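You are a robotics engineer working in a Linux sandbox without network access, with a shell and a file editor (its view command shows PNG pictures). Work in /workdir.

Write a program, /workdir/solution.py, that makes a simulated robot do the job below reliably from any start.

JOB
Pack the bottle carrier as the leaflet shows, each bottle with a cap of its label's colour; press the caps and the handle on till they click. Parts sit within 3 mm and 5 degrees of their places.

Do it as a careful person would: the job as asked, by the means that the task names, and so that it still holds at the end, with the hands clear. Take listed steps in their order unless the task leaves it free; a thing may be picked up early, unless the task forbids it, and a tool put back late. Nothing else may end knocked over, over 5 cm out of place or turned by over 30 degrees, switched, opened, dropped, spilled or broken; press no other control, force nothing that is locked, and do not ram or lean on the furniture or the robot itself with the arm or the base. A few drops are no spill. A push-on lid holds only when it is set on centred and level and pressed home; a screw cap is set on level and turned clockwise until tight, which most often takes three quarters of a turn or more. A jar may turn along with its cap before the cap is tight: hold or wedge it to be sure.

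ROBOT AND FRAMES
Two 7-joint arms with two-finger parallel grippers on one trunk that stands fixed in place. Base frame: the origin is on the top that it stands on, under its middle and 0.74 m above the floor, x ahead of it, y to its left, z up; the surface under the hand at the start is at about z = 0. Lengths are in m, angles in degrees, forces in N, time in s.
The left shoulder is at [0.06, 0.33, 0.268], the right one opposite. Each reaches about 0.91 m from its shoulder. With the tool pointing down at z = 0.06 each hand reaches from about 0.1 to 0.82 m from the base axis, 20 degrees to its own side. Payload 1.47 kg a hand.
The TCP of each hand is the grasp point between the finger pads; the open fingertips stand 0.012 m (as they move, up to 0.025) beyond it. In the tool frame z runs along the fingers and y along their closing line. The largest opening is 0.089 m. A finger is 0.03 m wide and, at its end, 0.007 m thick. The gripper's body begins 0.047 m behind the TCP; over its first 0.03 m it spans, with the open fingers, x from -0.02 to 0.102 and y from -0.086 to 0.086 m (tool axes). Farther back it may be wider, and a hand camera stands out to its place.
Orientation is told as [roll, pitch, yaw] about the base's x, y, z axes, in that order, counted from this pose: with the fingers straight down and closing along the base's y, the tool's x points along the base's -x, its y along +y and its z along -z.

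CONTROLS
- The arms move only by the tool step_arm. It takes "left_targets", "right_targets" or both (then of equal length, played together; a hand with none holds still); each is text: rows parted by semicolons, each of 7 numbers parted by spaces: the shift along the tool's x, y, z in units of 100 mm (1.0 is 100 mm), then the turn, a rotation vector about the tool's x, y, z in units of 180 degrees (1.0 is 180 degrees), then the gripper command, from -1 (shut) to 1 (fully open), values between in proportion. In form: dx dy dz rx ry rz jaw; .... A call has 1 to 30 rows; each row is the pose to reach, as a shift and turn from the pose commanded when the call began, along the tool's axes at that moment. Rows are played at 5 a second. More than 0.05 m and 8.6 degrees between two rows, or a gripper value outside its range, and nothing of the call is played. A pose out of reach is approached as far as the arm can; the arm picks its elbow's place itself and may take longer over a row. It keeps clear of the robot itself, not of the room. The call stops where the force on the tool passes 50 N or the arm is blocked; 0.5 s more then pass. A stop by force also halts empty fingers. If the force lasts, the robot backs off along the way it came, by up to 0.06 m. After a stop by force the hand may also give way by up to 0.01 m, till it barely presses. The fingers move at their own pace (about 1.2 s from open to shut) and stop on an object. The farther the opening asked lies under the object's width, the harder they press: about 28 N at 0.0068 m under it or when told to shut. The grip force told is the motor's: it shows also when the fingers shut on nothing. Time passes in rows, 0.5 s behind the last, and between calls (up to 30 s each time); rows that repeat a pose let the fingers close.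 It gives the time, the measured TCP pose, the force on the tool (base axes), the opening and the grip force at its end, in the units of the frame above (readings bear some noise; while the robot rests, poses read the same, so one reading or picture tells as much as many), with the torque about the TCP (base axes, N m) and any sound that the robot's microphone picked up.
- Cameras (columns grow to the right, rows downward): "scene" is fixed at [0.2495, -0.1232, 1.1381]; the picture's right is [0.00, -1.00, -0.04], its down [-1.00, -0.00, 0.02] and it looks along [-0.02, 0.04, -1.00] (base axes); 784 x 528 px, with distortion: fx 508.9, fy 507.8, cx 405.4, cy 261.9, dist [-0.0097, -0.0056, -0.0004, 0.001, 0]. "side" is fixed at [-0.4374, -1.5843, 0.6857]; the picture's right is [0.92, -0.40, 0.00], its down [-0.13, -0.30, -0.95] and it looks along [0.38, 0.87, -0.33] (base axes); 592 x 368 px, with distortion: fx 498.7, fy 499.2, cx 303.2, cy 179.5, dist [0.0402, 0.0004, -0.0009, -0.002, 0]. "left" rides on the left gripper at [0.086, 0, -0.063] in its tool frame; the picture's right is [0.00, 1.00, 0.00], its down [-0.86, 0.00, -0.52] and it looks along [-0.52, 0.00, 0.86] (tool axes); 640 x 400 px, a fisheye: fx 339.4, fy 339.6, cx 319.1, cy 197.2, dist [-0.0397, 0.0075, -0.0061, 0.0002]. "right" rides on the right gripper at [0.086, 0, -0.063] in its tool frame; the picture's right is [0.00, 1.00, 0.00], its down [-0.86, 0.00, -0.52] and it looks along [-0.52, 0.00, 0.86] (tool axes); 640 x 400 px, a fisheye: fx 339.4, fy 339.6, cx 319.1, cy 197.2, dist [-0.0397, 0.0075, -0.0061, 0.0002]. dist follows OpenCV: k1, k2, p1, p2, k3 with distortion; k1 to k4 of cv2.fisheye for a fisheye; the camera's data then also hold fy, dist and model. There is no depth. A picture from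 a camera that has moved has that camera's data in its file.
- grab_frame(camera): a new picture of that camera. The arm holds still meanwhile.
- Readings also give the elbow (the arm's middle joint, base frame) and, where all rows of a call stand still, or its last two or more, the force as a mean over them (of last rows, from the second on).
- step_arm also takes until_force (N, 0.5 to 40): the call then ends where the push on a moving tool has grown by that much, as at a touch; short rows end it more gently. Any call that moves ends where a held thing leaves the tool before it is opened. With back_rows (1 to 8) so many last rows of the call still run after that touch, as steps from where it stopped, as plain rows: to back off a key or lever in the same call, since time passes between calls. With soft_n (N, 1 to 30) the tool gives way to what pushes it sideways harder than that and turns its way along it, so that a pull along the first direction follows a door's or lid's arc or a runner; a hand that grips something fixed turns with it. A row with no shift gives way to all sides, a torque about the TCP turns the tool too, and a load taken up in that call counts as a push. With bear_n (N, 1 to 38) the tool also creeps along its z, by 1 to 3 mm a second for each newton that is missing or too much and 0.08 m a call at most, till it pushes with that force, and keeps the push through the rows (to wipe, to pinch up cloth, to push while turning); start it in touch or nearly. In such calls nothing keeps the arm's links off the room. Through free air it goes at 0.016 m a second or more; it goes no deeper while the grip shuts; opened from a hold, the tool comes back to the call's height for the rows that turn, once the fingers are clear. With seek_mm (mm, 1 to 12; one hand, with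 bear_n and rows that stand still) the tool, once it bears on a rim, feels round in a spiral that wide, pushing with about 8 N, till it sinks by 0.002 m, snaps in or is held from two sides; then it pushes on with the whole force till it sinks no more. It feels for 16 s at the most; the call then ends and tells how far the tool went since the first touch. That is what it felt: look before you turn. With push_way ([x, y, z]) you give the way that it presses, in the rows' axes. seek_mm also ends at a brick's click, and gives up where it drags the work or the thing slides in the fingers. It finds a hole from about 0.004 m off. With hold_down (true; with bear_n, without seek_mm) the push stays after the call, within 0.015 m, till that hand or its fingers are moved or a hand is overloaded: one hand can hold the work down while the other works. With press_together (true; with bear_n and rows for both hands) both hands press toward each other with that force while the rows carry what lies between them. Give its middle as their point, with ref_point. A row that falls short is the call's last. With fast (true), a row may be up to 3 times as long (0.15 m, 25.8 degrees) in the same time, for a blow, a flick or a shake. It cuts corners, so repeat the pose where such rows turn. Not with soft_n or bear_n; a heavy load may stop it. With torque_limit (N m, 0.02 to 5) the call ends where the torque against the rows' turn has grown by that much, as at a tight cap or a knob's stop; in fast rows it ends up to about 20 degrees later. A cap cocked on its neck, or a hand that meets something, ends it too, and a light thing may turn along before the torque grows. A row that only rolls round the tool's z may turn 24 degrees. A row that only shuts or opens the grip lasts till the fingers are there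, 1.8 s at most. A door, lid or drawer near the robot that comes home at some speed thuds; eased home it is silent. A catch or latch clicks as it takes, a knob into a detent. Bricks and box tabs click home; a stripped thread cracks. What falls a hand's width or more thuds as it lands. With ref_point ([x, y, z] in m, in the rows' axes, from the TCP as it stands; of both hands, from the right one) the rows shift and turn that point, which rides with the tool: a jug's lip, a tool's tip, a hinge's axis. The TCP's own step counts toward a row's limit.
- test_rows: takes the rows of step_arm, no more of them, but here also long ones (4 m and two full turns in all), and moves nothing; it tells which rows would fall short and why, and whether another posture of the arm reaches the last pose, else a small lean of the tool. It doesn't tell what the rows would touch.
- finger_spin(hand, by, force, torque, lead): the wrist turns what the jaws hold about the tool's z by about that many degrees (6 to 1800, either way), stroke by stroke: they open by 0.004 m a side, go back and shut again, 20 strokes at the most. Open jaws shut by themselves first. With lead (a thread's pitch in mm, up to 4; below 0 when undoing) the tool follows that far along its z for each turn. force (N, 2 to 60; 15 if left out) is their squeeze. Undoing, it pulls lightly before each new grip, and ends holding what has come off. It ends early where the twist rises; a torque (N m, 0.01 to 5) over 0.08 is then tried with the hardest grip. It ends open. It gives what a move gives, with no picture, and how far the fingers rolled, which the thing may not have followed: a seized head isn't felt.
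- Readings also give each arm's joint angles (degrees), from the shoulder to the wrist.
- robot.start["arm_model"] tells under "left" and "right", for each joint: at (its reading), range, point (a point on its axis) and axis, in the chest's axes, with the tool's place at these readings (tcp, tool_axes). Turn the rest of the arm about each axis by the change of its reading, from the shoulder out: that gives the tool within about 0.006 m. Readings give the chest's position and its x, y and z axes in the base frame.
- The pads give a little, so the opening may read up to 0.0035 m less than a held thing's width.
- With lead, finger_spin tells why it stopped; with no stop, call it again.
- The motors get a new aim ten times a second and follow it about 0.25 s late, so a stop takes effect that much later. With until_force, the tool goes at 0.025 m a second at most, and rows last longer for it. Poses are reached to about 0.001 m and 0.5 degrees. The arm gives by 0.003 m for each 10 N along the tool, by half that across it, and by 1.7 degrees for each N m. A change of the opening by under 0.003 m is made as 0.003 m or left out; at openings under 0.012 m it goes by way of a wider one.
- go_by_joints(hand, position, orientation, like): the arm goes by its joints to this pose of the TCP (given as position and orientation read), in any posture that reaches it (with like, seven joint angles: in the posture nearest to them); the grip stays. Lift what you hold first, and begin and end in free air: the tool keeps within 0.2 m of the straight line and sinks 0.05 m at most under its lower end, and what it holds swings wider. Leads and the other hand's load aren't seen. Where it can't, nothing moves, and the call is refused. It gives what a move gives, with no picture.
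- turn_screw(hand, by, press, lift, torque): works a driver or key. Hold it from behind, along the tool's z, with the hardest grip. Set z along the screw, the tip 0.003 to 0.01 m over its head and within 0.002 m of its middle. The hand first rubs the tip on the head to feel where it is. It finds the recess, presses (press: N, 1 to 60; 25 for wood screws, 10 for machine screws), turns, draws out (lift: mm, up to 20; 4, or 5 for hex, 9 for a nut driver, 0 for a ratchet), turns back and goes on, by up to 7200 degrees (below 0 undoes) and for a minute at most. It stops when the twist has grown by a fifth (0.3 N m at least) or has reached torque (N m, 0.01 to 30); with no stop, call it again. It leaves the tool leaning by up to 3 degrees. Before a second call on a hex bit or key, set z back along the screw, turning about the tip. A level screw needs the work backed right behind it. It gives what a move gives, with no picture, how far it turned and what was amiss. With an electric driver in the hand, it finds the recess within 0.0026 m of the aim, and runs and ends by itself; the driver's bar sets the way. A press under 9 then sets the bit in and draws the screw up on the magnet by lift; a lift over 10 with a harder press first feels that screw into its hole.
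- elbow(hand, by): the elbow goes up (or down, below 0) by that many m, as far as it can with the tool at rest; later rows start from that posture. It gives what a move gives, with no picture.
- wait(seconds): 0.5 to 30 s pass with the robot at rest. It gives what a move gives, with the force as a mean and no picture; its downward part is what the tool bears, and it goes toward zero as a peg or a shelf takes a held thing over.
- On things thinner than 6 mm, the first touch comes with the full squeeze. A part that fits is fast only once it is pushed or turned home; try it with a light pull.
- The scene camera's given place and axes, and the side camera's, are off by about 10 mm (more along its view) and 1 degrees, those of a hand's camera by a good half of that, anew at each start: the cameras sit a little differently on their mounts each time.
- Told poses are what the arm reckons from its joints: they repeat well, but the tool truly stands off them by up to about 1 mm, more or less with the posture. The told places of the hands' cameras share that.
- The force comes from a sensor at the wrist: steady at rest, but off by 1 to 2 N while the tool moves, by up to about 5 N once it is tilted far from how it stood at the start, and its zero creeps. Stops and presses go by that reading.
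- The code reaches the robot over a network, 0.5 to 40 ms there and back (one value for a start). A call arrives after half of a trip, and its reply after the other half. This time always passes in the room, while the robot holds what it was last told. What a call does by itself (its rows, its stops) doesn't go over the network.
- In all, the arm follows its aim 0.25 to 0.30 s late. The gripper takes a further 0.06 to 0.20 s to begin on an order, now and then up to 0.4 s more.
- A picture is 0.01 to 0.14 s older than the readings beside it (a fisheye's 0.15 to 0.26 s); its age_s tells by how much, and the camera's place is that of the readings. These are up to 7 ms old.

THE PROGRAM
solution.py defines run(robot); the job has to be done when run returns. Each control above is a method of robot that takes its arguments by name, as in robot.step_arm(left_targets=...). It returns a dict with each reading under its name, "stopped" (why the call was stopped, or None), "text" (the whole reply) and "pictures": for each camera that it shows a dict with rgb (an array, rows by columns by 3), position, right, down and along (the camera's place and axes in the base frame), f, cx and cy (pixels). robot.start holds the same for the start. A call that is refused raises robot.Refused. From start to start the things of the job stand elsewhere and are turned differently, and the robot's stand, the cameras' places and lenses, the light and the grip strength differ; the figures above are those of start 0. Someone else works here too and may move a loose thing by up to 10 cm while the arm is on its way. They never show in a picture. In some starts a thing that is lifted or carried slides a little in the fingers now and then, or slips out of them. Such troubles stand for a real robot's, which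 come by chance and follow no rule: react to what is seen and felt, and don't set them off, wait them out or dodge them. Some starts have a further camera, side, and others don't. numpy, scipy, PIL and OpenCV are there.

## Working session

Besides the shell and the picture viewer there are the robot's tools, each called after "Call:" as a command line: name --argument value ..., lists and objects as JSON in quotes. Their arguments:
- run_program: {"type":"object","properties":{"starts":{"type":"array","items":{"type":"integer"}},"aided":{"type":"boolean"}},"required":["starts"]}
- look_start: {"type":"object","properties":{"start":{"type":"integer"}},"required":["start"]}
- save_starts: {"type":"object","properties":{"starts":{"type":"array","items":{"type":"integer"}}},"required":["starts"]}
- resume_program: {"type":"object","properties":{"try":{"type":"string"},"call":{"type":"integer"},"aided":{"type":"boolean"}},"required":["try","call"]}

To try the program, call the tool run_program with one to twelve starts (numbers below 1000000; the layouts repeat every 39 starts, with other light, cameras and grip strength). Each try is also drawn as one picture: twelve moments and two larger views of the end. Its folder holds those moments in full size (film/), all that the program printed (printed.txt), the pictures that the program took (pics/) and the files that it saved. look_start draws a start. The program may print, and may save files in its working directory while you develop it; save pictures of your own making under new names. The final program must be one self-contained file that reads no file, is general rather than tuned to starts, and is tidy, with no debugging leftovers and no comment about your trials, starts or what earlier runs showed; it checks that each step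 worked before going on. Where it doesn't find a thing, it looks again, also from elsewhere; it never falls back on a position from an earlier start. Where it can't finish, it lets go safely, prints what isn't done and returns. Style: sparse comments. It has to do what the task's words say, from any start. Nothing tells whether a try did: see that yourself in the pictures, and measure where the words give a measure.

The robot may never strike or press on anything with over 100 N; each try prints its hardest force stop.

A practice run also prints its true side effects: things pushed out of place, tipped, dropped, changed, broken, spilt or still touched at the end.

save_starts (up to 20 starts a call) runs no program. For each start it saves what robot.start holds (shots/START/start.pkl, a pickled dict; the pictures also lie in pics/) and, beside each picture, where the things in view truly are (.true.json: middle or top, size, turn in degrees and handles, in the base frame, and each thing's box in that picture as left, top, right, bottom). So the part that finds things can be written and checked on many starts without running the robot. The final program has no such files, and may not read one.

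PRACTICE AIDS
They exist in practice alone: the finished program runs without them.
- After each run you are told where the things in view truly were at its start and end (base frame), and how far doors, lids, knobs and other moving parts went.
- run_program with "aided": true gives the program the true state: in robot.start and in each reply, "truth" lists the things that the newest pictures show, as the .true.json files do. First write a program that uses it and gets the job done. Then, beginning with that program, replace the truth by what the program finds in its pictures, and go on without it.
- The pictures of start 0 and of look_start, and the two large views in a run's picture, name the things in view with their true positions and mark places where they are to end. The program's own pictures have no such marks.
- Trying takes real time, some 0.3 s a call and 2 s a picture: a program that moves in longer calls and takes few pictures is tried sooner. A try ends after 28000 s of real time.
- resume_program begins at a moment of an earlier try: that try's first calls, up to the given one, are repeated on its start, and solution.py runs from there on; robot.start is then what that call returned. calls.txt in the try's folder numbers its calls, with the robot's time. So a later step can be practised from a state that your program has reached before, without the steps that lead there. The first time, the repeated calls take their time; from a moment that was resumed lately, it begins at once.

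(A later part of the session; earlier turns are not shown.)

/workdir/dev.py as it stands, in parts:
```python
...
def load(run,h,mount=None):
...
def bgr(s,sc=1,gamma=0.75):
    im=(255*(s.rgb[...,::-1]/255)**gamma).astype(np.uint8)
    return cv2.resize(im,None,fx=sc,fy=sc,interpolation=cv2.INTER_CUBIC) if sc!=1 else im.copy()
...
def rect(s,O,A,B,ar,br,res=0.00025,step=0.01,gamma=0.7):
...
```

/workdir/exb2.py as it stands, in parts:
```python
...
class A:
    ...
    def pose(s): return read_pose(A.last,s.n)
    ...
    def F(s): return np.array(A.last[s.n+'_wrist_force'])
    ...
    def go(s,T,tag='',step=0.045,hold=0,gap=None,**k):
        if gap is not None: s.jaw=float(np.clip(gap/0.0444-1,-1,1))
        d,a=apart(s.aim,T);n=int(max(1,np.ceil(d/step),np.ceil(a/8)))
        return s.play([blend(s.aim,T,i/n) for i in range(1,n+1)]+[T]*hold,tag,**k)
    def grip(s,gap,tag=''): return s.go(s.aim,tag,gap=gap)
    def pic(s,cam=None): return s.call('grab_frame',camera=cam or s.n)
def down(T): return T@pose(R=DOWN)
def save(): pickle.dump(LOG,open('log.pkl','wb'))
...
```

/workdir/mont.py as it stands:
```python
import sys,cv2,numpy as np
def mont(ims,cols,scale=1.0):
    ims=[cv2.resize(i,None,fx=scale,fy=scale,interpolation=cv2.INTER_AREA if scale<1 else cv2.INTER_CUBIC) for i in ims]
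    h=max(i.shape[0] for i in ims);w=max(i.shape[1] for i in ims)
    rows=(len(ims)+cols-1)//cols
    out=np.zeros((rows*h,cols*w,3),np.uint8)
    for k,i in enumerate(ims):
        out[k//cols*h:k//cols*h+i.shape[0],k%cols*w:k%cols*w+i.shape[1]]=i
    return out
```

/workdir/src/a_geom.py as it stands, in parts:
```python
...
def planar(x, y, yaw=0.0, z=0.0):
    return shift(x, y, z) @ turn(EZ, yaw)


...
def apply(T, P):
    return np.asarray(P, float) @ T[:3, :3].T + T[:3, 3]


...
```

Call:
resume_program --try "009_start13" --call 32

```text
start 13: the program ran to its end; ended at 90 s after 46 calls; force stops 0; side effects: bc short1 is still touched; picture: runs/011_start13/film.png
truly, at the start (base frame, m): wooden bottle carrier middle [0.279, -0.111, 0.089], turned -97.0 degrees; long divider middle [0.456, -0.262, 0.038], turned -83.0 degrees; short divider middle [0.377, -0.272, 0.038], turned -83.0 degrees; short divider middle [0.416, -0.267, 0.038], turned -83.0 degrees; oil bottle middle [0.402, 0.033, 0.063], turned 147.0 degrees; oil bottle middle [0.365, 0.121, 0.063], turned -161.0 degrees; vinegar bottle middle [0.262, 0.224, 0.063], turned -3.0 degrees; vinegar bottle middle [0.267, 0.151, 0.063], turned -83.0 degrees; must bottle middle [0.165, 0.319, 0.063], turned -21.0 degrees; must bottle middle [0.236, 0.382, 0.063], turned -105.0 degrees; green bottle cap middle [0.196, 0.029, 0.014], turned -19.0 degrees; green bottle cap middle [0.225, 0.096, 0.014], turned -103.0 degrees; red bottle cap middle [0.088, -0.191, 0.014], turned -109.0 degrees; red bottle cap middle [0.242, -0.277, 0.014], turned -89.0 degrees; blue bottle cap middle [0.217, -0.44, 0.014], turned 51.0 degrees; blue bottle cap middle [0.159, -0.189,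 0.014], turned 106.0 degrees
truly, at the end (base frame, m): wooden bottle carrier middle [0.28, -0.111, 0.089], turned -97.0 degrees; long divider middle [0.28, -0.11, 0.038], turned -97.0 degrees; short divider middle [0.376, -0.272, 0.038], turned -83.0 degrees; short divider middle [0.279, -0.135, 0.107], turned 173.0 degrees; oil bottle middle [0.402, 0.033, 0.063], turned 147.0 degrees; oil bottle middle [0.365, 0.121, 0.063], turned -161.0 degrees; vinegar bottle middle [0.262, 0.224, 0.063], turned -3.0 degrees; vinegar bottle middle [0.267, 0.151, 0.063], turned -83.0 degrees; must bottle middle [0.165, 0.319, 0.063], turned -21.0 degrees; must bottle middle [0.236, 0.382, 0.063], turned -105.0 degrees; green bottle cap middle [0.196, 0.029, 0.014], turned -19.0 degrees; green bottle cap middle [0.225, 0.096, 0.014], turned -103.0 degrees; red bottle cap middle [0.088, -0.191, 0.014], turned -109.0 degrees; red bottle cap middle [0.242, -0.277, 0.014], turned -89.0 degrees; blue bottle cap middle [0.217, -0.44, 0.014], turned 51.0 degrees; blue bottle cap middle [0.159, -0.189, 0.014], turned 106.0 degrees
.02, 0.02, -0.02] gap 0.0047 26.4 | stopped in row 2 (right hand): the force on the tool changed by as much as  []
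ends [0.9 2.2]
25 back t 73.1 p [0.299, -0.1401, 0.1521] [0.3, 2.5, 172.9] F [-0.1, -0.1, 0.1] M [0.01, -0.01, -0.01] gap 0.0047 26.4 |  []
--- -0.001 0.001 1
ends [ -2.5 -13.1]
28 poke t 75.2 p [0.2973, -0.1399, 0.15] [0.3, 6.1, 172.9] F [-0.2, -0.2, 0.0] M [0.02, -0.03, -0.01] gap 0.0047 26.4 |  []
ends [ 2.4 -8. ]
29 deeper t 76.2 p [0.296, -0.1393, 0.1477] [-0.1, 6.7, 172.8] F [0.0, -0.1, 0.0] M [0.01, 0.02, 0.0] gap 0.0047 26.4 |  []
30 out t 77.0 p [0.2949, -0.1393, 0.1474] [-0.1, 6.7, 172.8] F [-0.2, -0.3, 0.3] M [0.05, -0.02, 0.0] gap 0.0047 26.2 |  []
31 lower t 78.6 p [0.2979, -0.14, 0.1451] [0.0, 4.6, 172.8] F [0.0, -0.2, -0.2] M [0.03, 0.01, -0.01] gap 0.0047 25.9 |  []
ends [ 5.6 -2.3]
32 level t 80.0 p [0.2993, -0.1402, 0.1429] [-0.2, 3.4, 172.8] F [0.1, 0.1, 0.4] M [0.01, 0.04, -0.01] gap 0.0047 26.5 | stopped in row 4 (right hand): the force on the tool changed by as much as  []
ends [6.4 0.5]
33 down t 81.0 p [0.2996, -0.1398, 0.143] [0.0, 3.1, 172.7] F [-0.4, -0.2, 0.1] M [0.05, -0.05, -0.01] gap 0.0047 26.1 | stopped in row 2 (right hand): the force on the tool changed by as much as  []
ends [5.9 0.6]
35 back t 81.8 p [0.3026, -0.1408, 0.1496] [0.1, 0.9, 172.8] F [0.1, -0.1, 0.2] M [-0.01, 0.02, -0.01] gap 0.0047 26.3 |  []
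--- 0 -0.0015 1
ends [ -2.2 -10.1]
38 poke t 84.0 p [0.2984, -0.1372, 0.148] [0.1, 4.6, 172.8] F [-0.3, -0.1, 0.1] M [0.02, -0.04, -0.01] gap 0.0047 26.6 |  []
ends [ 2.7 -5.2]
39 deeper t 84.9 p [0.2967, -0.1369, 0.1455] [0.2, 5.1, 172.8] F [-0.1, -0.4, -0.3] M [0.06, 0.0, 0.0] gap 0.0047 25.8 |  []
40 out t 85.7 p [0.2957, -0.1371, 0.1454] [0.2, 5.1, 172.8] F [-0.3, -0.4, -0.2] M [0.06, -0.04, 0.0] gap 0.0047 26.3 |  []
41 lower t 87.3 p [0.2989, -0.1376, 0.1428] [-0.2, 2.9, 172.7] F [-0.1, 0.0, 0.2] M [0.0, 0.0, -0.01] gap 0.0047 26.3 |  []
ends [5.8 0.9]
42 level t 88.3 p [0.2993, -0.1373, 0.1427] [0.0, 2.8, 172.7] F [-0.2, 0.2, 0.5] M [0.02, -0.03, -0.01] gap 0.0047 26.2 | stopped in row 3 (right hand): the force on the tool changed by as much as  []
ends [5.8 1. ]
43 down t 89.3 p [0.2994, -0.1374, 0.1428] [-0.1, 2.4, 172.7] F [-0.1, 0.3, 0.2] M [-0.03, -0.02, -0.01] gap 0.0047 26.5 | stopped in row 2 (right hand): the force on the tool changed by as much as  []
ends [5.2 1.1]
45 back t 90.1 p [0.3019, -0.1377, 0.1496] [0.1, 0.1, 172.8] F [0.2, 0.1, 0.2] M [-0.02, 0.04, -0.02] gap 0.0047 26.4 |  []
```

```bash
cd /workdir; cut -c1-165 runs/011_start13/printed.txt | sed 's/gap 0.0047//'
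```

```text
--- 0 0 -1
ends [-2.9 -8.3]
2 poke t 43.1 p [0.3033, -0.1396, 0.1462] [0.2, -3.7, 172.9] F [-0.8, -0.6, 4.6] M [-0.08, 0.04, -0.02]  26.6 |  []
ends [ 0.2 -6.1]
3 sweep t 45.7 p [0.3036, -0.1395, 0.1462] [0.2, -3.7, 172.9] F [-0.6, -0.3, 3.8] M [-0.06, 0.03, -0.01]  25.9 |  []
ends [ 0.2 -6.1]
4 sweep t 48.3 p [0.3035, -0.1395, 0.1461] [0.2, -3.6, 172.9] F [-0.4, -0.5, 4.4] M [-0.03, -0.06, -0.02] gap 0.0053 26.5 |  []
ends [ 0.3 -5.9]
5 sweep t 50.8 p [0.3034, -0.1395, 0.1459] [0.0, -3.6, 173.0] F [0.6, 1.4, 3.4] M [0.02, -0.02, 0.02]  26.3 |  []
ends [ 0.5 -5.7]
6 deeper t 51.8 p [0.3046, -0.1388, 0.146] [0.0, -4.1, 172.9] F [-3.0, -0.4, 11.8] M [-0.13, 0.02, -0.03]  26.7 |  []
7 out t 52.6 p [0.3056, -0.1394, 0.1459] [-0.1, -4.1, 173.0] F [-2.7, 0.3, 11.2] M [0.01, -0.01, -0.01]  26.4 |  []
8 lower t 53.9 p [0.3033, -0.1391, 0.1451] [-0.2, -1.8, 172.9] F [-3.0, 0.6, 9.9] M [-0.06, -0.06, -0.01]  26.3 |  []
ends [ 0.6 -2.5]
9 swing t 56.5 p [0.3036, -0.1387, 0.145] [0.1, -1.6, 172.9] F [-2.7, 0.3, 10.6] M [-0.06, 0.03, -0.03]  26.4 |  []
ends [ 0.6 -2.1]
10 swing t 59.1 p [0.3031, -0.1389, 0.1449] [-0.2, -1.6, 172.9] F [-3.0, -0.3, 10.5] M [-0.05, -0.04, -0.03]  26.4 |  []
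ends [ 0.7 -2. ]
11 swing t 61.6 p [0.3036, -0.1386, 0.1449] [-0.2, -1.8, 172.9] F [-2.6, 0.0, 10.5] M [-0.12, -0.07, -0.02]  26.5 |  []
ends [ 0.8 -2.3]
12 level t 62.8 p [0.3025, -0.1394, 0.1447] [-0.2, -0.8, 172.8] F [-1.6, 1.0, 4.7] M [-0.05, 0.05, 0.0]  26.5 | stopped in row 3 (right hand): the force on
ends [ 0.6 -0.7]
13 down t 63.8 p [0.3038, -0.1395, 0.1443] [0.0, -0.7, 172.8] F [-0.6, -0.2, 2.3] M [-0.04, 0.06, -0.02]  26.4 | stopped in row 2 (right hand): the force o
ends [ 1.  -0.2]
15 back t 64.6 p [0.3012, -0.1394, 0.152] [0.3, 1.3, 172.8] F [-0.2, -0.1, -0.3] M [0.02, -0.03, -0.01]  26.3 |  []
--- 0.001 0.0012 -1
ends [ -6.9 -10.8]
18 poke t 66.8 p [0.3034, -0.1405, 0.1481] [0.2, -2.3, 172.9] F [0.1, 0.0, 0.2] M [0.0, 0.02, -0.01]  26.3 |  []
ends [-2.2 -6.1]
19 deeper t 67.8 p [0.3049, -0.1408, 0.1457] [0.2, -2.8, 172.9] F [0.2, 0.2, 0.3] M [-0.03, 0.03, -0.01]  26.3 |  []
20 out t 68.5 p [0.3056, -0.1411, 0.1457] [0.1, -2.8, 172.9] F [0.4, 0.0, 0.5] M [-0.01, 0.07, -0.01]  26.6 |  []
21 lower t 69.9 p [0.3033, -0.1403, 0.1448] [-0.1, -0.6, 172.9] F [0.3, 0.2, 0.5] M [-0.03, 0.05, -0.01]  25.9 |  []
ends [ 0.4 -0.6]
22 level t 71.2 p [0.3018, -0.1401, 0.1438] [0.1, 0.8, 172.9] F [-0.4, 0.1, 0.4] M [-0.05, -0.02, -0.01]  26.3 | stopped in row 3 (right hand): the force o
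ends [0.9 2.2]
23 down t 72.2 p [0.3019, -0.1402, 0.1438] [0.1, 0.8, 172.9] F [-0.2, -0.3, 1.1] M [-0.02, 0.02, -0.02]  26.4 | stopped in row 2 (right hand): the force on
ends [0.9 2.2]
25 back t 73.1 p [0.299, -0.1401, 0.1521] [0.3, 2.5, 172.9] F [-0.1, -0.1, 0.1] M [0.01, -0.01, -0.01]  26.4 |  []
--- -0.001 0.001 1
ends [ -2.5 -13.1]
28 poke t 75.2 p [0.2973, -0.1399, 0.15] [0.3, 6.1, 172.9] F [-0.2, -0.2, 0.0] M [0.02, -0.03, -0.01]  26.4 |  []
ends [ 2.4 -8. ]
29 deeper t 76.2 p [0.296, -0.1393, 0.1477] [-0.1, 6.7, 172.8] F [0.0, -0.1, 0.0] M [0.01, 0.02, 0.0]  26.4 |  []
30 out t 77.0 p [0.2949, -0.1393, 0.1474] [-0.1, 6.7, 172.8] F [-0.2, -0.3, 0.3] M [0.05, -0.02, 0.0]  26.2 |  []
31 lower t 78.6 p [0.2979, -0.14, 0.1451] [0.0, 4.6, 172.8] F [0.0, -0.2, -0.2] M [0.03, 0.01, -0.01]  25.9 |  []
ends [ 5.6 -2.3]
32 level t 80.0 p [0.2993, -0.1402, 0.1429] [-0.2, 3.4, 172.8] F [0.1, 0.1, 0.4] M [0.01, 0.04, -0.01]  26.5 | stopped in row 4 (right hand): the force on 
ends [6.4 0.5]
33 down t 81.0 p [0.2996, -0.1398, 0.143] [0.0, 3.1, 172.7] F [-0.4, -0.2, 0.1] M [0.05, -0.05, -0.01]  26.1 | stopped in row 2 (right hand): the force on 
ends [5.9 0.6]
35 back t 81.8 p [0.3026, -0.1408, 0.1496] [0.1, 0.9, 172.8] F [0.1, -0.1, 0.2] M [-0.01, 0.02, -0.01]  26.3 |  []
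--- 0 -0.0015 1
ends [ -2.2 -10.1]
38 poke t 84.0 p [0.2984, -0.1372, 0.148] [0.1, 4.6, 172.8] F [-0.3, -0.1, 0.1] M [0.02, -0.04, -0.01]  26.6 |  []
ends [ 2.7 -5.2]
39 deeper t 84.9 p [0.2967, -0.1369, 0.1455] [0.2, 5.1, 172.8] F [-0.1, -0.4, -0.3] M [0.06, 0.0, 0.0]  25.8 |  []
40 out t 85.7 p [0.2957, -0.1371, 0.1454] [0.2, 5.1, 172.8] F [-0.3, -0.4, -0.2] M [0.06, -0.04, 0.0]  26.3 |  []
41 lower t 87.3 p [0.2989, -0.1376, 0.1428] [-0.2, 2.9, 172.7] F [-0.1, 0.0, 0.2] M [0.0, 0.0, -0.01]  26.3 |  []
ends [5.8 0.9]
42 level t 88.3 p [0.2993, -0.1373, 0.1427] [0.0, 2.8, 172.7] F [-0.2, 0.2, 0.5] M [0.02, -0.03, -0.01]  26.2 | stopped in row 3 (right hand): the force on
ends [5.8 1. ]
43 down t 89.3 p [0.2994, -0.1374, 0.1428] [-0.1, 2.4, 172.7] F [-0.1, 0.3, 0.2] M [-0.03, -0.02, -0.01]  26.5 | stopped in row 2 (right hand): the force o
ends [5.2 1.1]
45 back t 90.1 p [0.3019, -0.1377, 0.1496] [0.1, 0.1, 172.8] F [0.2, 0.1, 0.2] M [-0.02, 0.04, -0.02]  26.4 |  []
```

```bash
cd /workdir; python -c "
from dev import *
Ml,Mr=pickle.load(open('m13.pkl','rb'))
S=load('009','right');S[0].mount.T=Mr
Q=load('011','right');Q[0].mount.T=Mr
C=planar(0.2792,-0.111,-97)
o=[]
for s in (S[9],S[10],Q[0],Q[6]):
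    o.append(bgr(s,4,0.6)[4*130:4*330,4*210:4*430])
cv2.imwrite('v/a.png',mont(o,2))
o=[rect(s,apply(C,[0,0,0.072]),C[:3,0],C[:3,1],(-0.09,0.09),(-0.062,0.062),0.0002,0.01,0.6) for s in (S[6],S[8],S[9],S[13])]
cv2.imwrite('v/b.png',mont(o,2))
"
```

```text
(no output)
```

View /workdir/v/a.png

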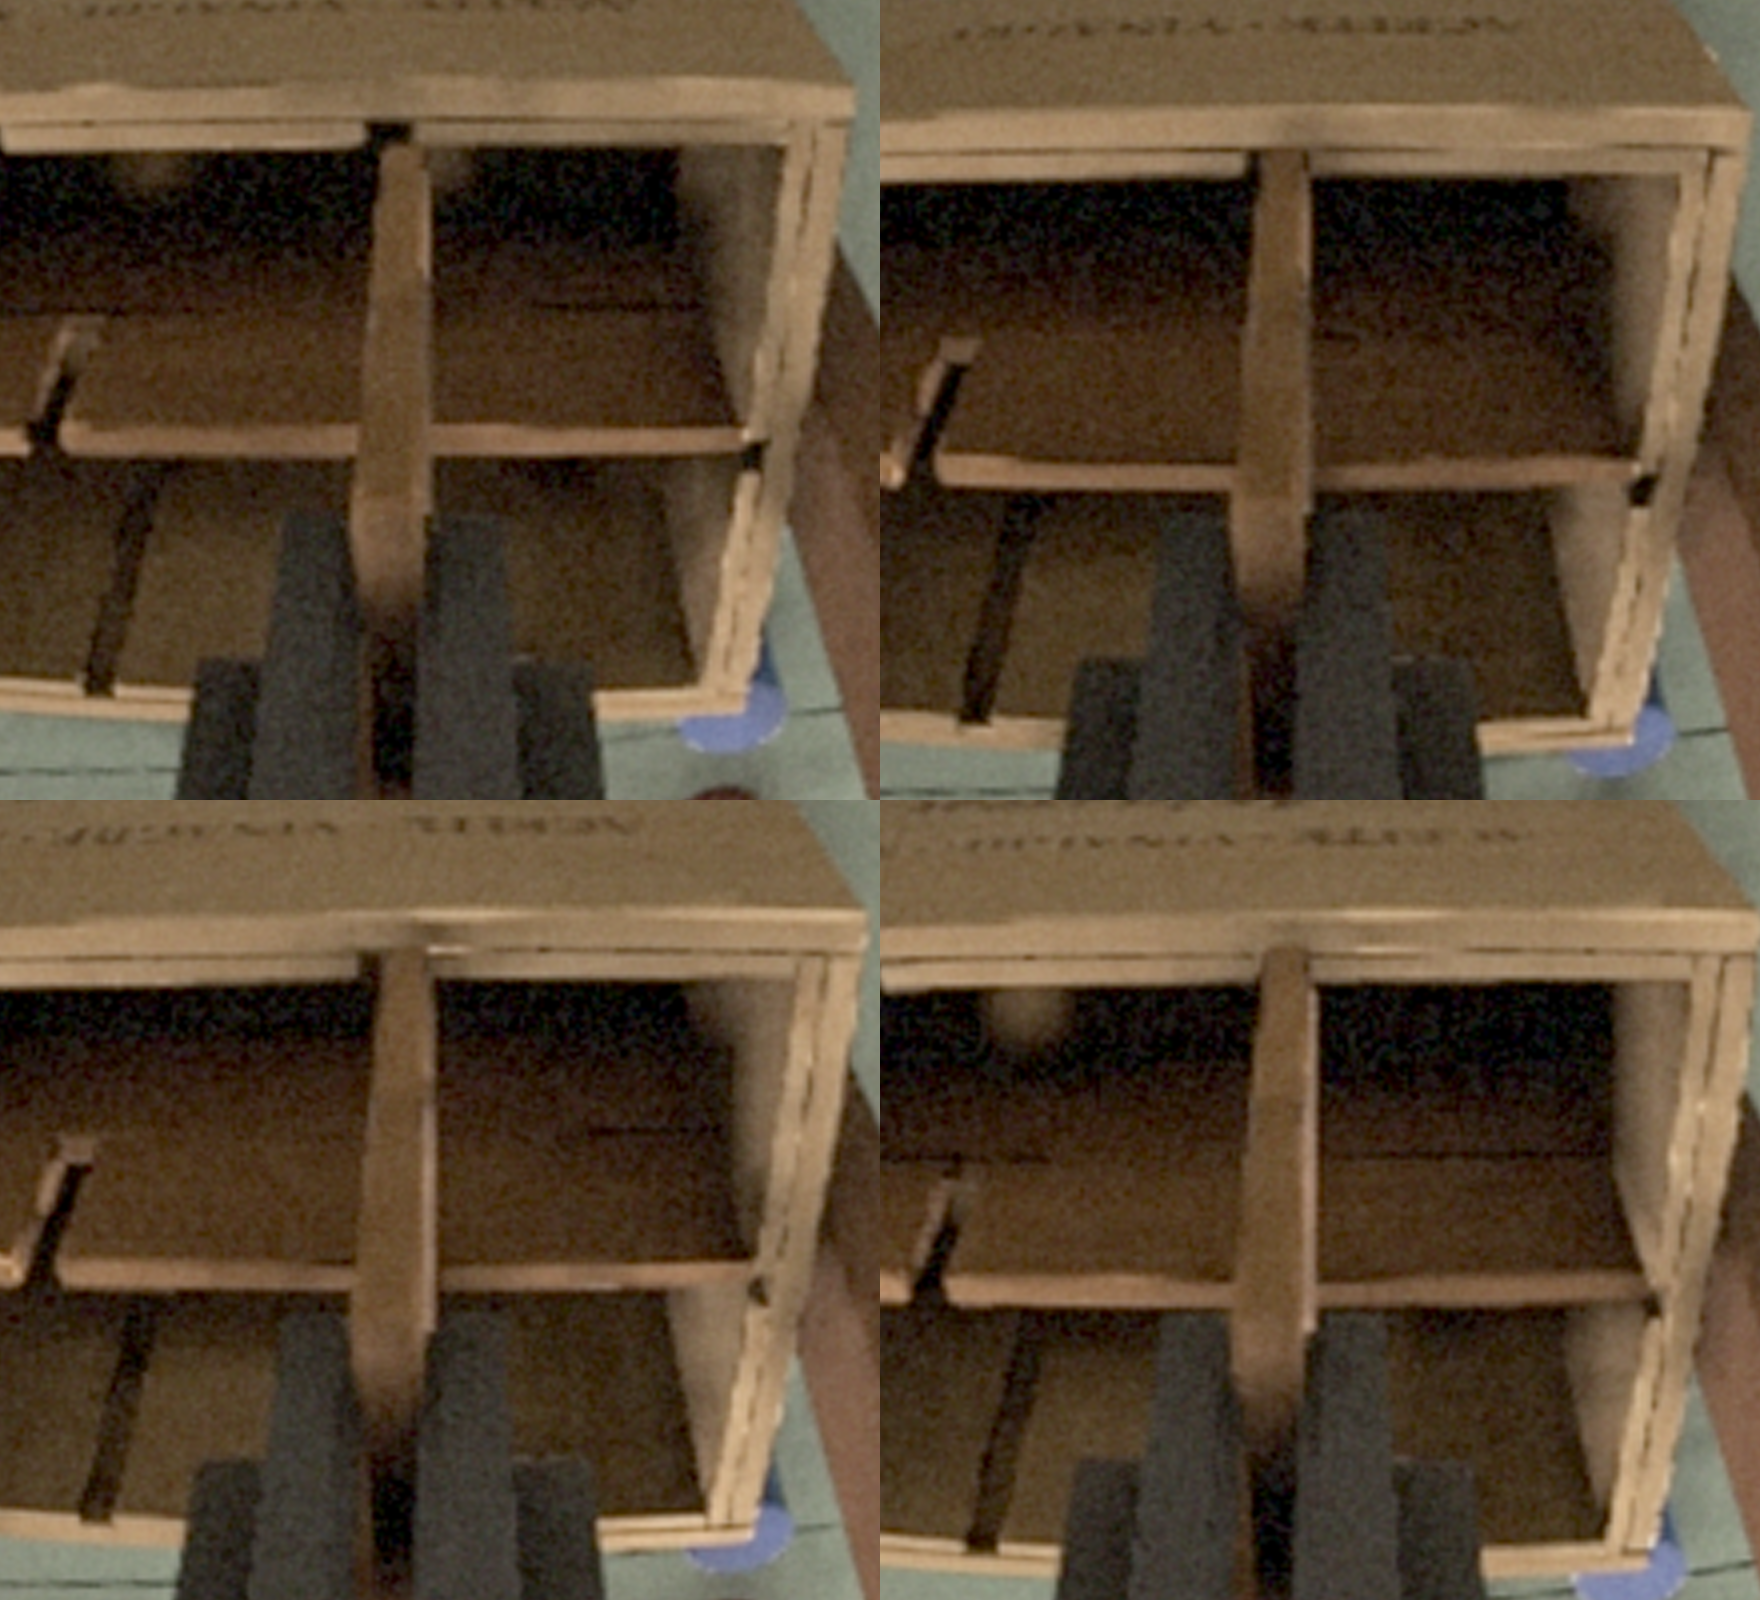

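View /workdir/v/b.png

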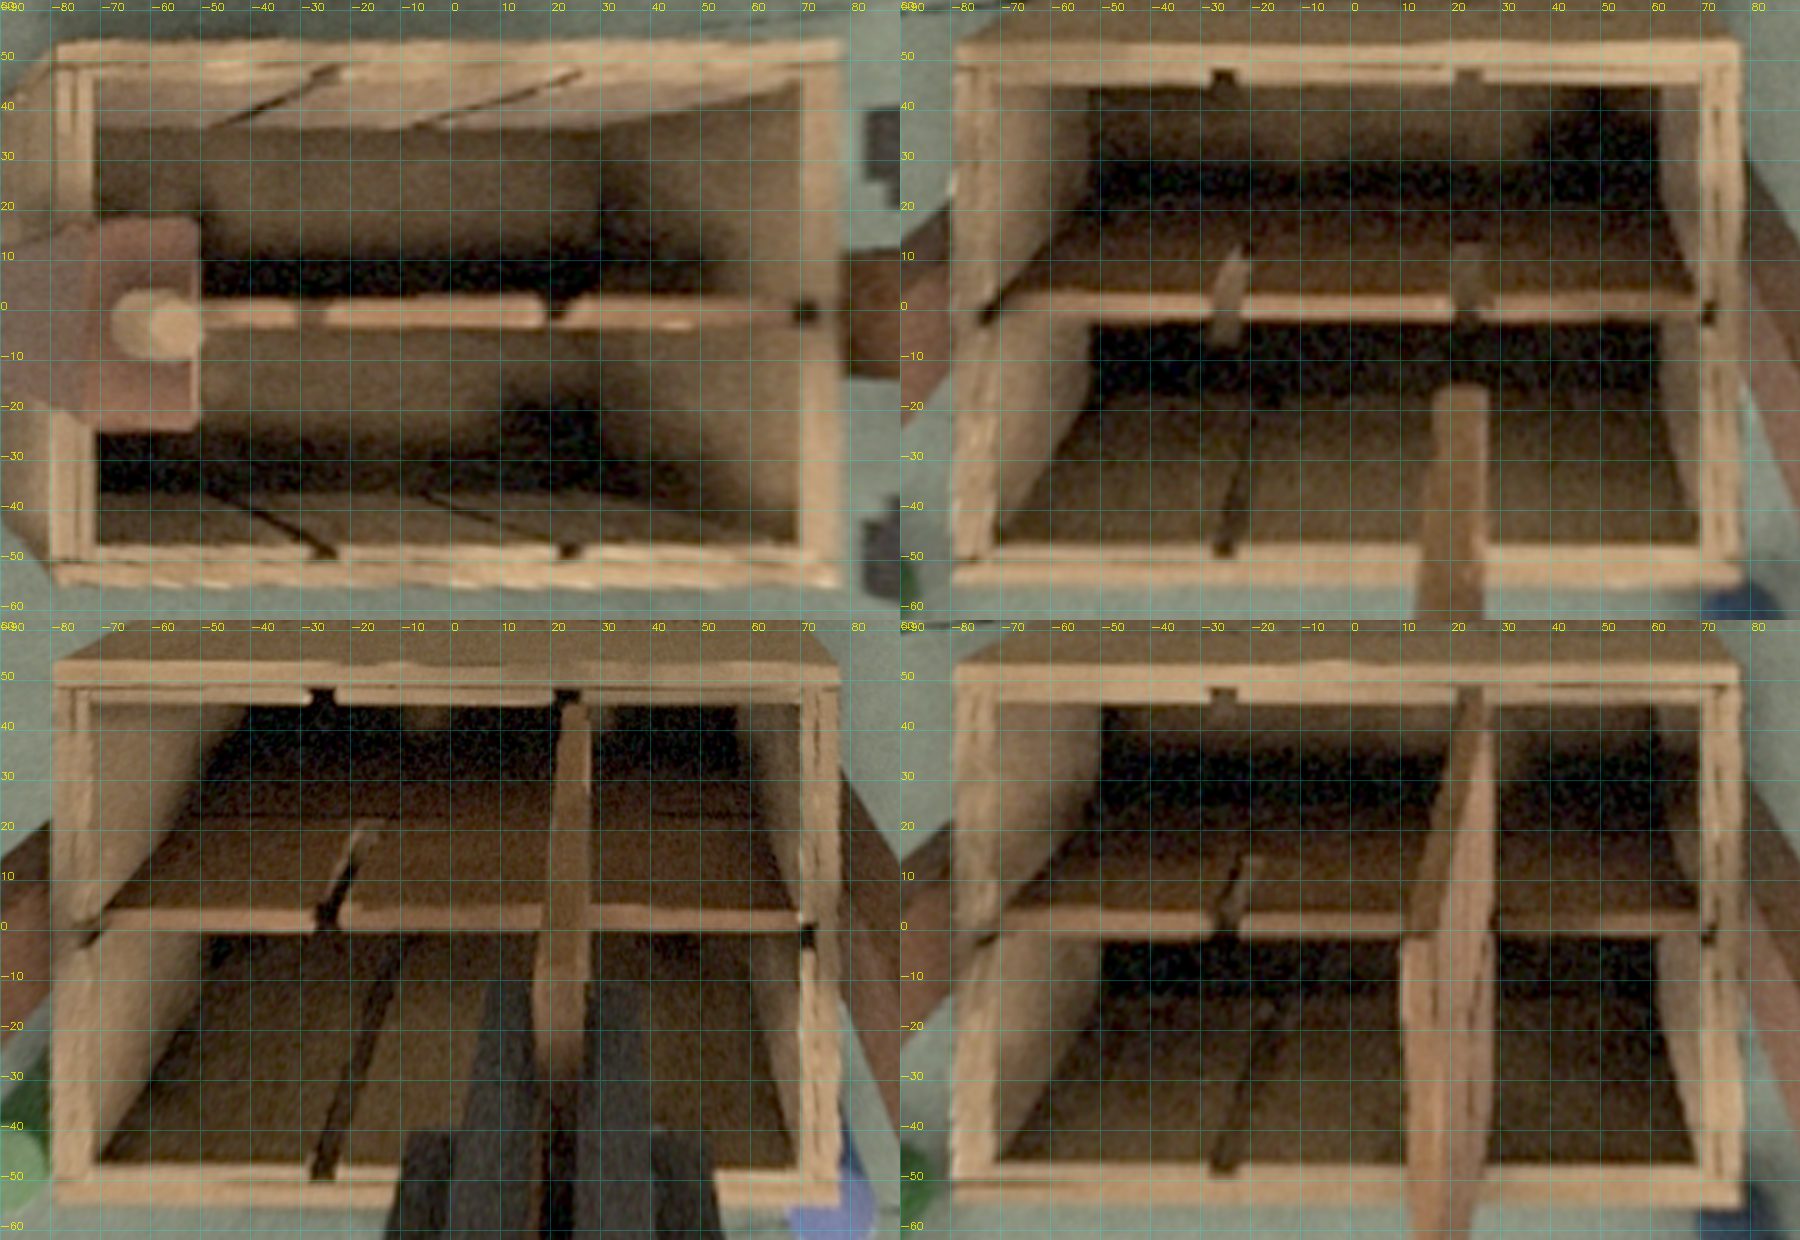

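```bash
cd /workdir; cat > ex7.py <<'EOF'
up=lambda T,z: pose([T[0,3],T[1,3],z],T[:3,:3])
def cap(R,c,b,yaw):
    G=down(planar(*c,yaw,0.034))
    R.go(up(R.aim,0.22));R.go(up(G,0.22),gap=0.04);R.go(up(G,0.06),hold=2);R.pic()
    R.go(G,'grasp',hold=1,step=0.02);R.grip(0,'shut');R.pic()
    R.go(up(G,0.22),'lift',hold=1);R.pic()
    P=down(planar(*b,yaw))
    R.go(up(P,0.22),hold=2);R.pic();R.go(up(P,0.164),'entry',hold=2);R.pic()
    for z in np.arange(0.159,0.12,-0.003):
        R.go(up(P,z),'z%.3f'%z,step=0.003)
        if R.F[2]>33: break
    R.pic()
    R.go(up(R.aim,R.pose[2,3]+0.001),'ease');R.grip(0.04,'open');R.go(up(P,0.2),hold=2);R.pic()
def run(robot):
  try:
    R=A(robot,'right');L=A(robot,'left')
    L.go(down(planar(0.25,0.6,0,0.36)),'park')
    cap(R,(0.196,0.029),(0.402,0.033),180+40)
    cap(R,(0.225,0.096),(0.365,0.121),180+40)
    R.go(down(planar(0.3,-0.55,180,0.36)),'park')
    G=down(planar(0.437,0.278,103,0.028))
    L.go(up(G,0.3),gap=0.04);L.go(up(G,0.08),hold=2);L.pic();L.go(G,'grasp',hold=1,step=0.02);L.grip(0,'shut');L.pic()
    L.go(up(G,0.3),'lift',hold=1);L.pic()
    P=down(planar(0.2792,-0.111,83))
    L.go(up(P,0.3),hold=2);L.pic();L.go(up(P,0.21),'entry',hold=2);L.pic()
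    for z in np.arange(0.207,0.18,-0.003):
        L.go(up(P,z),'z%.3f'%z,step=0.003)
        if L.F[2]>20: break
    L.pic()
  finally: save()
EOF
cat src/a_geom.py exb2.py ex7.py > solution.py
```

```text
(no output)
```

Call:
run_program --starts '[13]'

```text
start 13: the program ran to its end; ended at 93 s after 88 calls; force stops 0; side effects: bc handle is still touched; picture: runs/012_start13/film.png
truly, at the start (base frame, m): wooden bottle carrier middle [0.279, -0.111, 0.089], turned -97.0 degrees; long divider middle [0.456, -0.262, 0.038], turned -83.0 degrees; short divider middle [0.377, -0.272, 0.038], turned -83.0 degrees; short divider middle [0.416, -0.267, 0.038], turned -83.0 degrees; oil bottle middle [0.402, 0.033, 0.063], turned 147.0 degrees; oil bottle middle [0.365, 0.121, 0.063], turned -161.0 degrees; vinegar bottle middle [0.262, 0.224, 0.063], turned -3.0 degrees; vinegar bottle middle [0.267, 0.151, 0.063], turned -83.0 degrees; must bottle middle [0.165, 0.319, 0.063], turned -21.0 degrees; must bottle middle [0.236, 0.382, 0.063], turned -105.0 degrees; green bottle cap middle [0.196, 0.029, 0.014], turned -19.0 degrees; green bottle cap middle [0.225, 0.096, 0.014], turned -103.0 degrees; red bottle cap middle [0.088, -0.191, 0.014], turned -109.0 degrees; red bottle cap middle [0.242, -0.277, 0.014], turned -89.0 degrees; blue bottle cap middle [0.217, -0.44, 0.014], turned 51.0 degrees; blue bottle cap middle [0.159, -0.189, 0.014], turned 106.0 degrees
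truly, at the end (base frame, m): wooden bottle carrier middle [0.313, -0.062, 0.089], turned -97.0 degrees; long divider middle [0.456, -0.262, 0.038], turned -83.0 degrees; short divider middle [0.377, -0.272, 0.038], turned -83.0 degrees; short divider middle [0.416, -0.267, 0.038], turned -83.0 degrees; oil bottle middle [0.4, 0.032, 0.063], turned 145.0 degrees; oil bottle middle [0.363, 0.119, 0.063], turned -161.0 degrees; vinegar bottle middle [0.262, 0.224, 0.063], turned -3.0 degrees; vinegar bottle middle [0.267, 0.151, 0.063], turned -83.0 degrees; must bottle middle [0.165, 0.319, 0.063], turned -21.0 degrees; must bottle middle [0.236, 0.382, 0.063], turned -105.0 degrees; green bottle cap middle [0.4, 0.032, 0.116], turned -22.0 degrees; green bottle cap middle [0.363, 0.119, 0.116], turned -102.0 degrees; red bottle cap middle [0.088, -0.191, 0.014], turned -109.0 degrees; red bottle cap middle [0.242, -0.277, 0.014], turned -89.0 degrees; blue bottle cap middle [0.217, -0.44, 0.014], turned 51.0 degrees; blue bottle cap middle [0.159, -0.189, 0.014], turned 106.0 degrees
 t 58.3 p [0.3664, 0.122, 0.1367] [-0.3, -0.1, -140.0] F [-2.5, -2.4, 12.8] M [-0.17, 0.12, -0.01] gap 0.0235 27.9 |  ['heard: snap']
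58 z0.126 t 59.3 p [0.3671, 0.1228, 0.1369] [-0.3, 0.0, -140.0] F [-3.3, -3.3, 18.2] M [-0.25, 0.19, -0.02] gap 0.0235 27.5 |  []
59 z0.123 t 60.2 p [0.3677, 0.1236, 0.1371] [-0.2, 0.2, -140.0] F [-3.0, -3.3, 22.5] M [-0.29, 0.22, -0.02] gap 0.0235 27.8 |  []
60 z0.120 t 61.2 p [0.3692, 0.1242, 0.1371] [-0.4, 0.5, -140.0] F [-3.2, -3.6, 26.8] M [-0.21, 0.22, -0.02] gap 0.0235 27.8 |  []
62 ease t 62.0 p [0.365, 0.1202, 0.1371] [-0.1, -0.2, -140.0] F [-0.4, 0.0, -1.5] M [0.0, -0.05, -0.01] gap 0.0235 28.1 |  []
63 open t 63.2 p [0.3654, 0.1211, 0.1387] [-0.2, -0.1, -140.0] F [0.0, -0.1, 0.0] M [0.01, 0.0, -0.01] gap 0.0405 0.0 |  []
66 park t 68.5 p [0.2991, -0.5503, 0.3601] [-0.1, 0.1, -179.9] F [0.0, 0.2, 0.4] M [-0.03, 0.03, -0.01] gap 0.0405 0.1 |  []
70 grasp t 75.8 p [0.4369, 0.2781, 0.0278] [0.0, 0.2, 102.9] F [0.1, 0.0, -0.3] M [-0.01, 0.02, 0.0] gap 0.04 0.1 |  []
71 shut t 77.2 p [0.4369, 0.2781, 0.0277] [0.0, 0.2, 102.9] F [0.1, -0.1, -0.2] M [-0.02, 0.03, -0.01] gap 0.024 28.2 |  []
73 lift t 79.8 p [0.4367, 0.2781, 0.3002] [0.2, 0.0, 102.9] F [0.1, -0.2, -0.7] M [0.03, 0.04, -0.01] gap 0.024 28.2 |  []
77 entry t 84.3 p [0.2785, -0.1107, 0.2102] [0.1, 0.1, 83.1] F [0.1, -0.2, -0.4] M [0.03, 0.04, 0.0] gap 0.024 27.8 |  []
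79 z0.207 t 85.3 p [0.2787, -0.1108, 0.2071] [0.1, 0.1, 83.1] F [0.1, -0.3, -0.7] M [0.04, 0.03, 0.01] gap 0.024 27.9 |  []
80 z0.204 t 86.2 p [0.2786, -0.1105, 0.2041] [0.1, 0.1, 83.1] F [0.3, -0.1, -0.6] M [0.01, 0.05, 0.0] gap 0.024 28.0 |  []
81 z0.201 t 87.2 p [0.2786, -0.1106, 0.2015] [0.1, 0.1, 83.1] F [0.1, -0.3, -0.4] M [0.03, 0.04, 0.01] gap 0.024 28.0 |  []
82 z0.198 t 88.2 p [0.2785, -0.1108, 0.1977] [0.1, 0.1, 83.1] F [0.2, -0.2, -0.6] M [0.02, 0.04, 0.01] gap 0.024 28.4 |  []
83 z0.195 t 89.2 p [0.2784, -0.1108, 0.1953] [0.1, 0.1, 83.1] F [0.2, -0.3, -0.6] M [0.03, 0.05, 0.01] gap 0.024 27.7 |  []
84 z0.192 t 90.1 p [0.2785, -0.1108, 0.1926] [0.1, 0.1, 83.1] F [0.2, -0.1, -0.6] M [0.01, 0.04, 0.01] gap 0.024 27.5 |  []
85 z0.189 t 91.1 p [0.2783, -0.1106, 0.1884] [0.1, 0.1, 83.1] F [-0.1, -0.3, -0.4] M [0.04, 0.01, 0.0] gap 0.024 27.7 |  []
86 z0.186 t 92.1 p [0.2787, -0.1107, 0.1863] [0.1, 0.1, 83.1] F [0.2, 0.0, -0.5] M [0.0, 0.06, 0.01] gap 0.024 28.0 |  []
87 z0.183 t 93.0 p [0.2784, -0.1105, 0.1831] [0.1, 0.1, 83.1] F [0.3, -0.3, -0.4] M [0.04, 0.06, 0.0] gap 0.024 28.1 |  []
```

```bash
cd /workdir; cut -c1-185 runs/012_start13/printed.txt | head -40
```

```text
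1 park t 3.8 p [0.2508, 0.5995, 0.3605] [0.0, 0.0, 0.0] F [-0.1, -0.1, -0.1] M [0.0, -0.01, 0.0] gap 0.0887 0.0 |  []
6 grasp t 12.3 p [0.1962, 0.029, 0.0343] [0.2, 0.0, -140.1] F [0.1, 0.1, 0.4] M [-0.01, 0.01, 0.0] gap 0.0395 0.0 |  []
7 shut t 13.7 p [0.1962, 0.029, 0.0343] [0.1, 0.0, -140.1] F [0.1, 0.0, 0.4] M [0.0, 0.02, 0.0] gap 0.024 28.3 |  []
9 lift t 15.5 p [0.1962, 0.0289, 0.2206] [0.2, 0.0, -140.1] F [0.2, 0.4, 0.3] M [-0.05, 0.04, -0.01] gap 0.024 27.8 |  []
13 entry t 18.9 p [0.4022, 0.0334, 0.1645] [-0.2, 0.0, -140.0] F [0.2, 0.0, 0.1] M [0.0, 0.03, 0.0] gap 0.024 27.9 |  []
15 z0.159 t 19.9 p [0.4025, 0.0336, 0.1595] [-0.1, 0.0, -140.0] F [-0.3, 0.1, -0.3] M [-0.02, -0.04, 0.0] gap 0.024 28.3 |  []
16 z0.156 t 20.9 p [0.4028, 0.0332, 0.1559] [-0.1, -0.1, -140.0] F [-0.2, 0.4, 0.1] M [-0.06, -0.02, 0.0] gap 0.024 28.1 |  []
17 z0.153 t 21.8 p [0.4025, 0.0331, 0.1536] [-0.2, 0.0, -140.0] F [0.0, 0.6, -0.2] M [-0.09, 0.01, 0.0] gap 0.024 28.1 |  []
18 z0.150 t 22.8 p [0.4024, 0.0334, 0.1501] [-0.1, 0.0, -140.0] F [0.1, 0.2, 0.5] M [-0.03, 0.03, -0.01] gap 0.024 27.8 |  []
19 z0.147 t 23.8 p [0.4026, 0.0333, 0.1471] [-0.1, 0.0, -140.0] F [-0.1, 0.2, 0.2] M [-0.03, 0.0, 0.0] gap 0.024 27.9 |  []
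20 z0.144 t 24.7 p [0.4023, 0.0334, 0.1449] [-0.1, 0.0, -140.0] F [-0.2, -0.1, 0.0] M [0.01, -0.02, 0.0] gap 0.024 27.5 |  []
21 z0.141 t 25.7 p [0.4023, 0.0333, 0.1414] [-0.2, 0.0, -140.0] F [-0.2, 0.0, 0.0] M [0.0, -0.02, -0.01] gap 0.024 28.2 |  []
22 z0.138 t 26.7 p [0.4022, 0.0333, 0.1386] [-0.2, 0.0, -140.0] F [0.1, 0.2, 0.4] M [-0.03, 0.04, 0.0] gap 0.024 28.1 |  []
23 z0.135 t 27.6 p [0.4027, 0.0337, 0.1376] [-0.2, 0.0, -140.0] F [-0.8, -0.3, 4.8] M [-0.1, 0.06, 0.0] gap 0.024 28.1 |  []
24 z0.132 t 28.6 p [0.4032, 0.034, 0.1376] [-0.2, 0.1, -140.0] F [-1.7, -0.7, 10.2] M [-0.15, 0.08, 0.0] gap 0.024 28.0 |  []
25 z0.129 t 29.6 p [0.4039, 0.0343, 0.1367] [-0.2, 0.1, -140.0] F [-2.3, -1.9, 14.5] M [-0.15, 0.15, 0.01] gap 0.024 28.0 |  ['heard: snap']
26 z0.126 t 30.6 p [0.4052, 0.0351, 0.1366] [-0.3, 0.4, -140.0] F [-2.8, -1.8, 19.5] M [-0.11, 0.13, 0.01] gap 0.024 28.3 |  []
27 z0.123 t 31.5 p [0.4061, 0.0358, 0.1359] [-0.3, 0.7, -140.0] F [-2.2, -1.1, 23.0] M [-0.11, 0.11, 0.02] gap 0.024 27.7 |  []
28 z0.120 t 32.5 p [0.4057, 0.0355, 0.1327] [-0.3, 0.6, -139.9] F [-3.3, -1.9, 24.0] M [-0.08, 0.07, 0.02] gap 0.0235 27.7 |  []
30 ease t 33.3 p [0.4018, 0.033, 0.1335] [-0.2, 0.0, -140.0] F [-0.3, 0.0, -1.5] M [0.01, -0.03, -0.01] gap 0.0235 26.9 |  []
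31 open t 34.5 p [0.4023, 0.0332, 0.1345] [-0.2, 0.0, -140.0] F [0.1, -0.1, 0.5] M [0.02, 0.03, 0.0] gap 0.0395 0.2 |  []
38 grasp t 41.2 p [0.2257, 0.0956, 0.0348] [-0.1, -0.1, -140.0] F [0.2, 0.0, 0.2] M [0.0, 0.02, -0.02] gap 0.0395 0.0 |  []
39 shut t 42.6 p [0.2257, 0.0956, 0.0349] [-0.2, -0.1, -140.0] F [0.3, 0.0, 0.3] M [0.01, 0.03, -0.01] gap 0.0235 28.1 |  []
41 lift t 44.4 p [0.2249, 0.0962, 0.2204] [-0.1, -0.1, -140.0] F [-0.2, 0.5, 0.0] M [-0.07, -0.02, -0.01] gap 0.0235 27.7 |  []
45 entry t 47.6 p [0.3659, 0.1208, 0.1642] [-0.2, -0.1, -140.0] F [-0.4, -0.1, 0.2] M [0.01, -0.05, -0.01] gap 0.0235 27.5 |  []
47 z0.159 t 48.6 p [0.3656, 0.1211, 0.1598] [-0.2, -0.1, -140.0] F [-0.1, 0.4, 0.4] M [-0.06, -0.01, 0.0] gap 0.0235 27.9 |  []
48 z0.156 t 49.6 p [0.3654, 0.121, 0.1564] [-0.2, -0.1, -140.0] F [-0.1, 0.1, 0.3] M [-0.02, 0.0, 0.0] gap 0.0235 28.0 |  []
49 z0.153 t 50.5 p [0.3654, 0.1211, 0.1529] [-0.1, -0.1, -140.0] F [0.2, 0.4, -0.2] M [-0.06, 0.04, 0.0] gap 0.0235 28.0 |  []
50 z0.150 t 51.5 p [0.3658, 0.1213, 0.1508] [-0.2, -0.1, -140.0] F [0.1, 0.1, 0.3] M [-0.02, 0.03, -0.01] gap 0.0235 28.1 |  []
51 z0.147 t 52.5 p [0.3653, 0.1214, 0.1473] [-0.1, -0.1, -140.0] F [0.3, -0.2, 0.2] M [0.03, 0.06, -0.01] gap 0.0235 27.5 |  []
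52 z0.144 t 53.5 p [0.3653, 0.1215, 0.1442] [-0.2, -0.1, -140.0] F [-0.3, 0.0, 0.5] M [0.0, -0.04, -0.01] gap 0.0235 27.6 |  []
53 z0.141 t 54.4 p [0.3654, 0.1212, 0.142] [-0.2, -0.1, -140.0] F [-0.2, 0.1, 0.0] M [-0.01, -0.02, -0.01] gap 0.0235 28.1 |  []
54 z0.138 t 55.4 p [0.3653, 0.1212, 0.1385] [-0.2, -0.1, -140.0] F [-0.4, 0.3, 0.1] M [-0.05, -0.05, 0.0] gap 0.0235 27.4 |  []
55 z0.135 t 56.4 p [0.3655, 0.1216, 0.138] [-0.2, 0.0, -140.0] F [-0.5, -0.7, 3.9] M [-0.03, 0.08, -0.01] gap 0.0235 28.2 |  []
56 z0.132 t 57.3 p [0.3662, 0.1217, 0.1378] [-0.3, 0.1, -140.0] F [-1.3, -1.4, 9.0] M [-0.02, 0.13, -0.01] gap 0.0235 27.8 |  []
57 z0.129 t 58.3 p [0.3664, 0.122, 0.1367] [-0.3, -0.1, -140.0] F [-2.5, -2.4, 12.8] M [-0.17, 0.12, -0.01] gap 0.0235 27.9 |  ['heard: snap']
58 z0.126 t 59.3 p [0.3671, 0.1228, 0.1369] [-0.3, 0.0, -140.0] F [-3.3, -3.3, 18.2] M [-0.25, 0.19, -0.02] gap 0.0235 27.5 |  []
59 z0.123 t 60.2 p [0.3677, 0.1236, 0.1371] [-0.2, 0.2, -140.0] F [-3.0, -3.3, 22.5] M [-0.29, 0.22, -0.02] gap 0.0235 27.8 |  []
60 z0.120 t 61.2 p [0.3692, 0.1242, 0.1371] [-0.4, 0.5, -140.0] F [-3.2, -3.6, 26.8] M [-0.21, 0.22, -0.02] gap 0.0235 27.8 |  []
62 ease t 62.0 p [0.365, 0.1202, 0.1371] [-0.1, -0.2, -140.0] F [-0.4, 0.0, -1.5] M [0.0, -0.05, -0.01] gap 0.0235 28.1 |  []
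```

```bash
cd /workdir; python -c "
from dev import *
S=load('012','right');L=load('012','left')
cv2.imwrite('v/a.png',mont([bgr(s) for s in [S[0],S[1],S[3],S[4],S[6],S[13],L[0],L[2],L[3]]],3))
"
```

```text
(no output)
```

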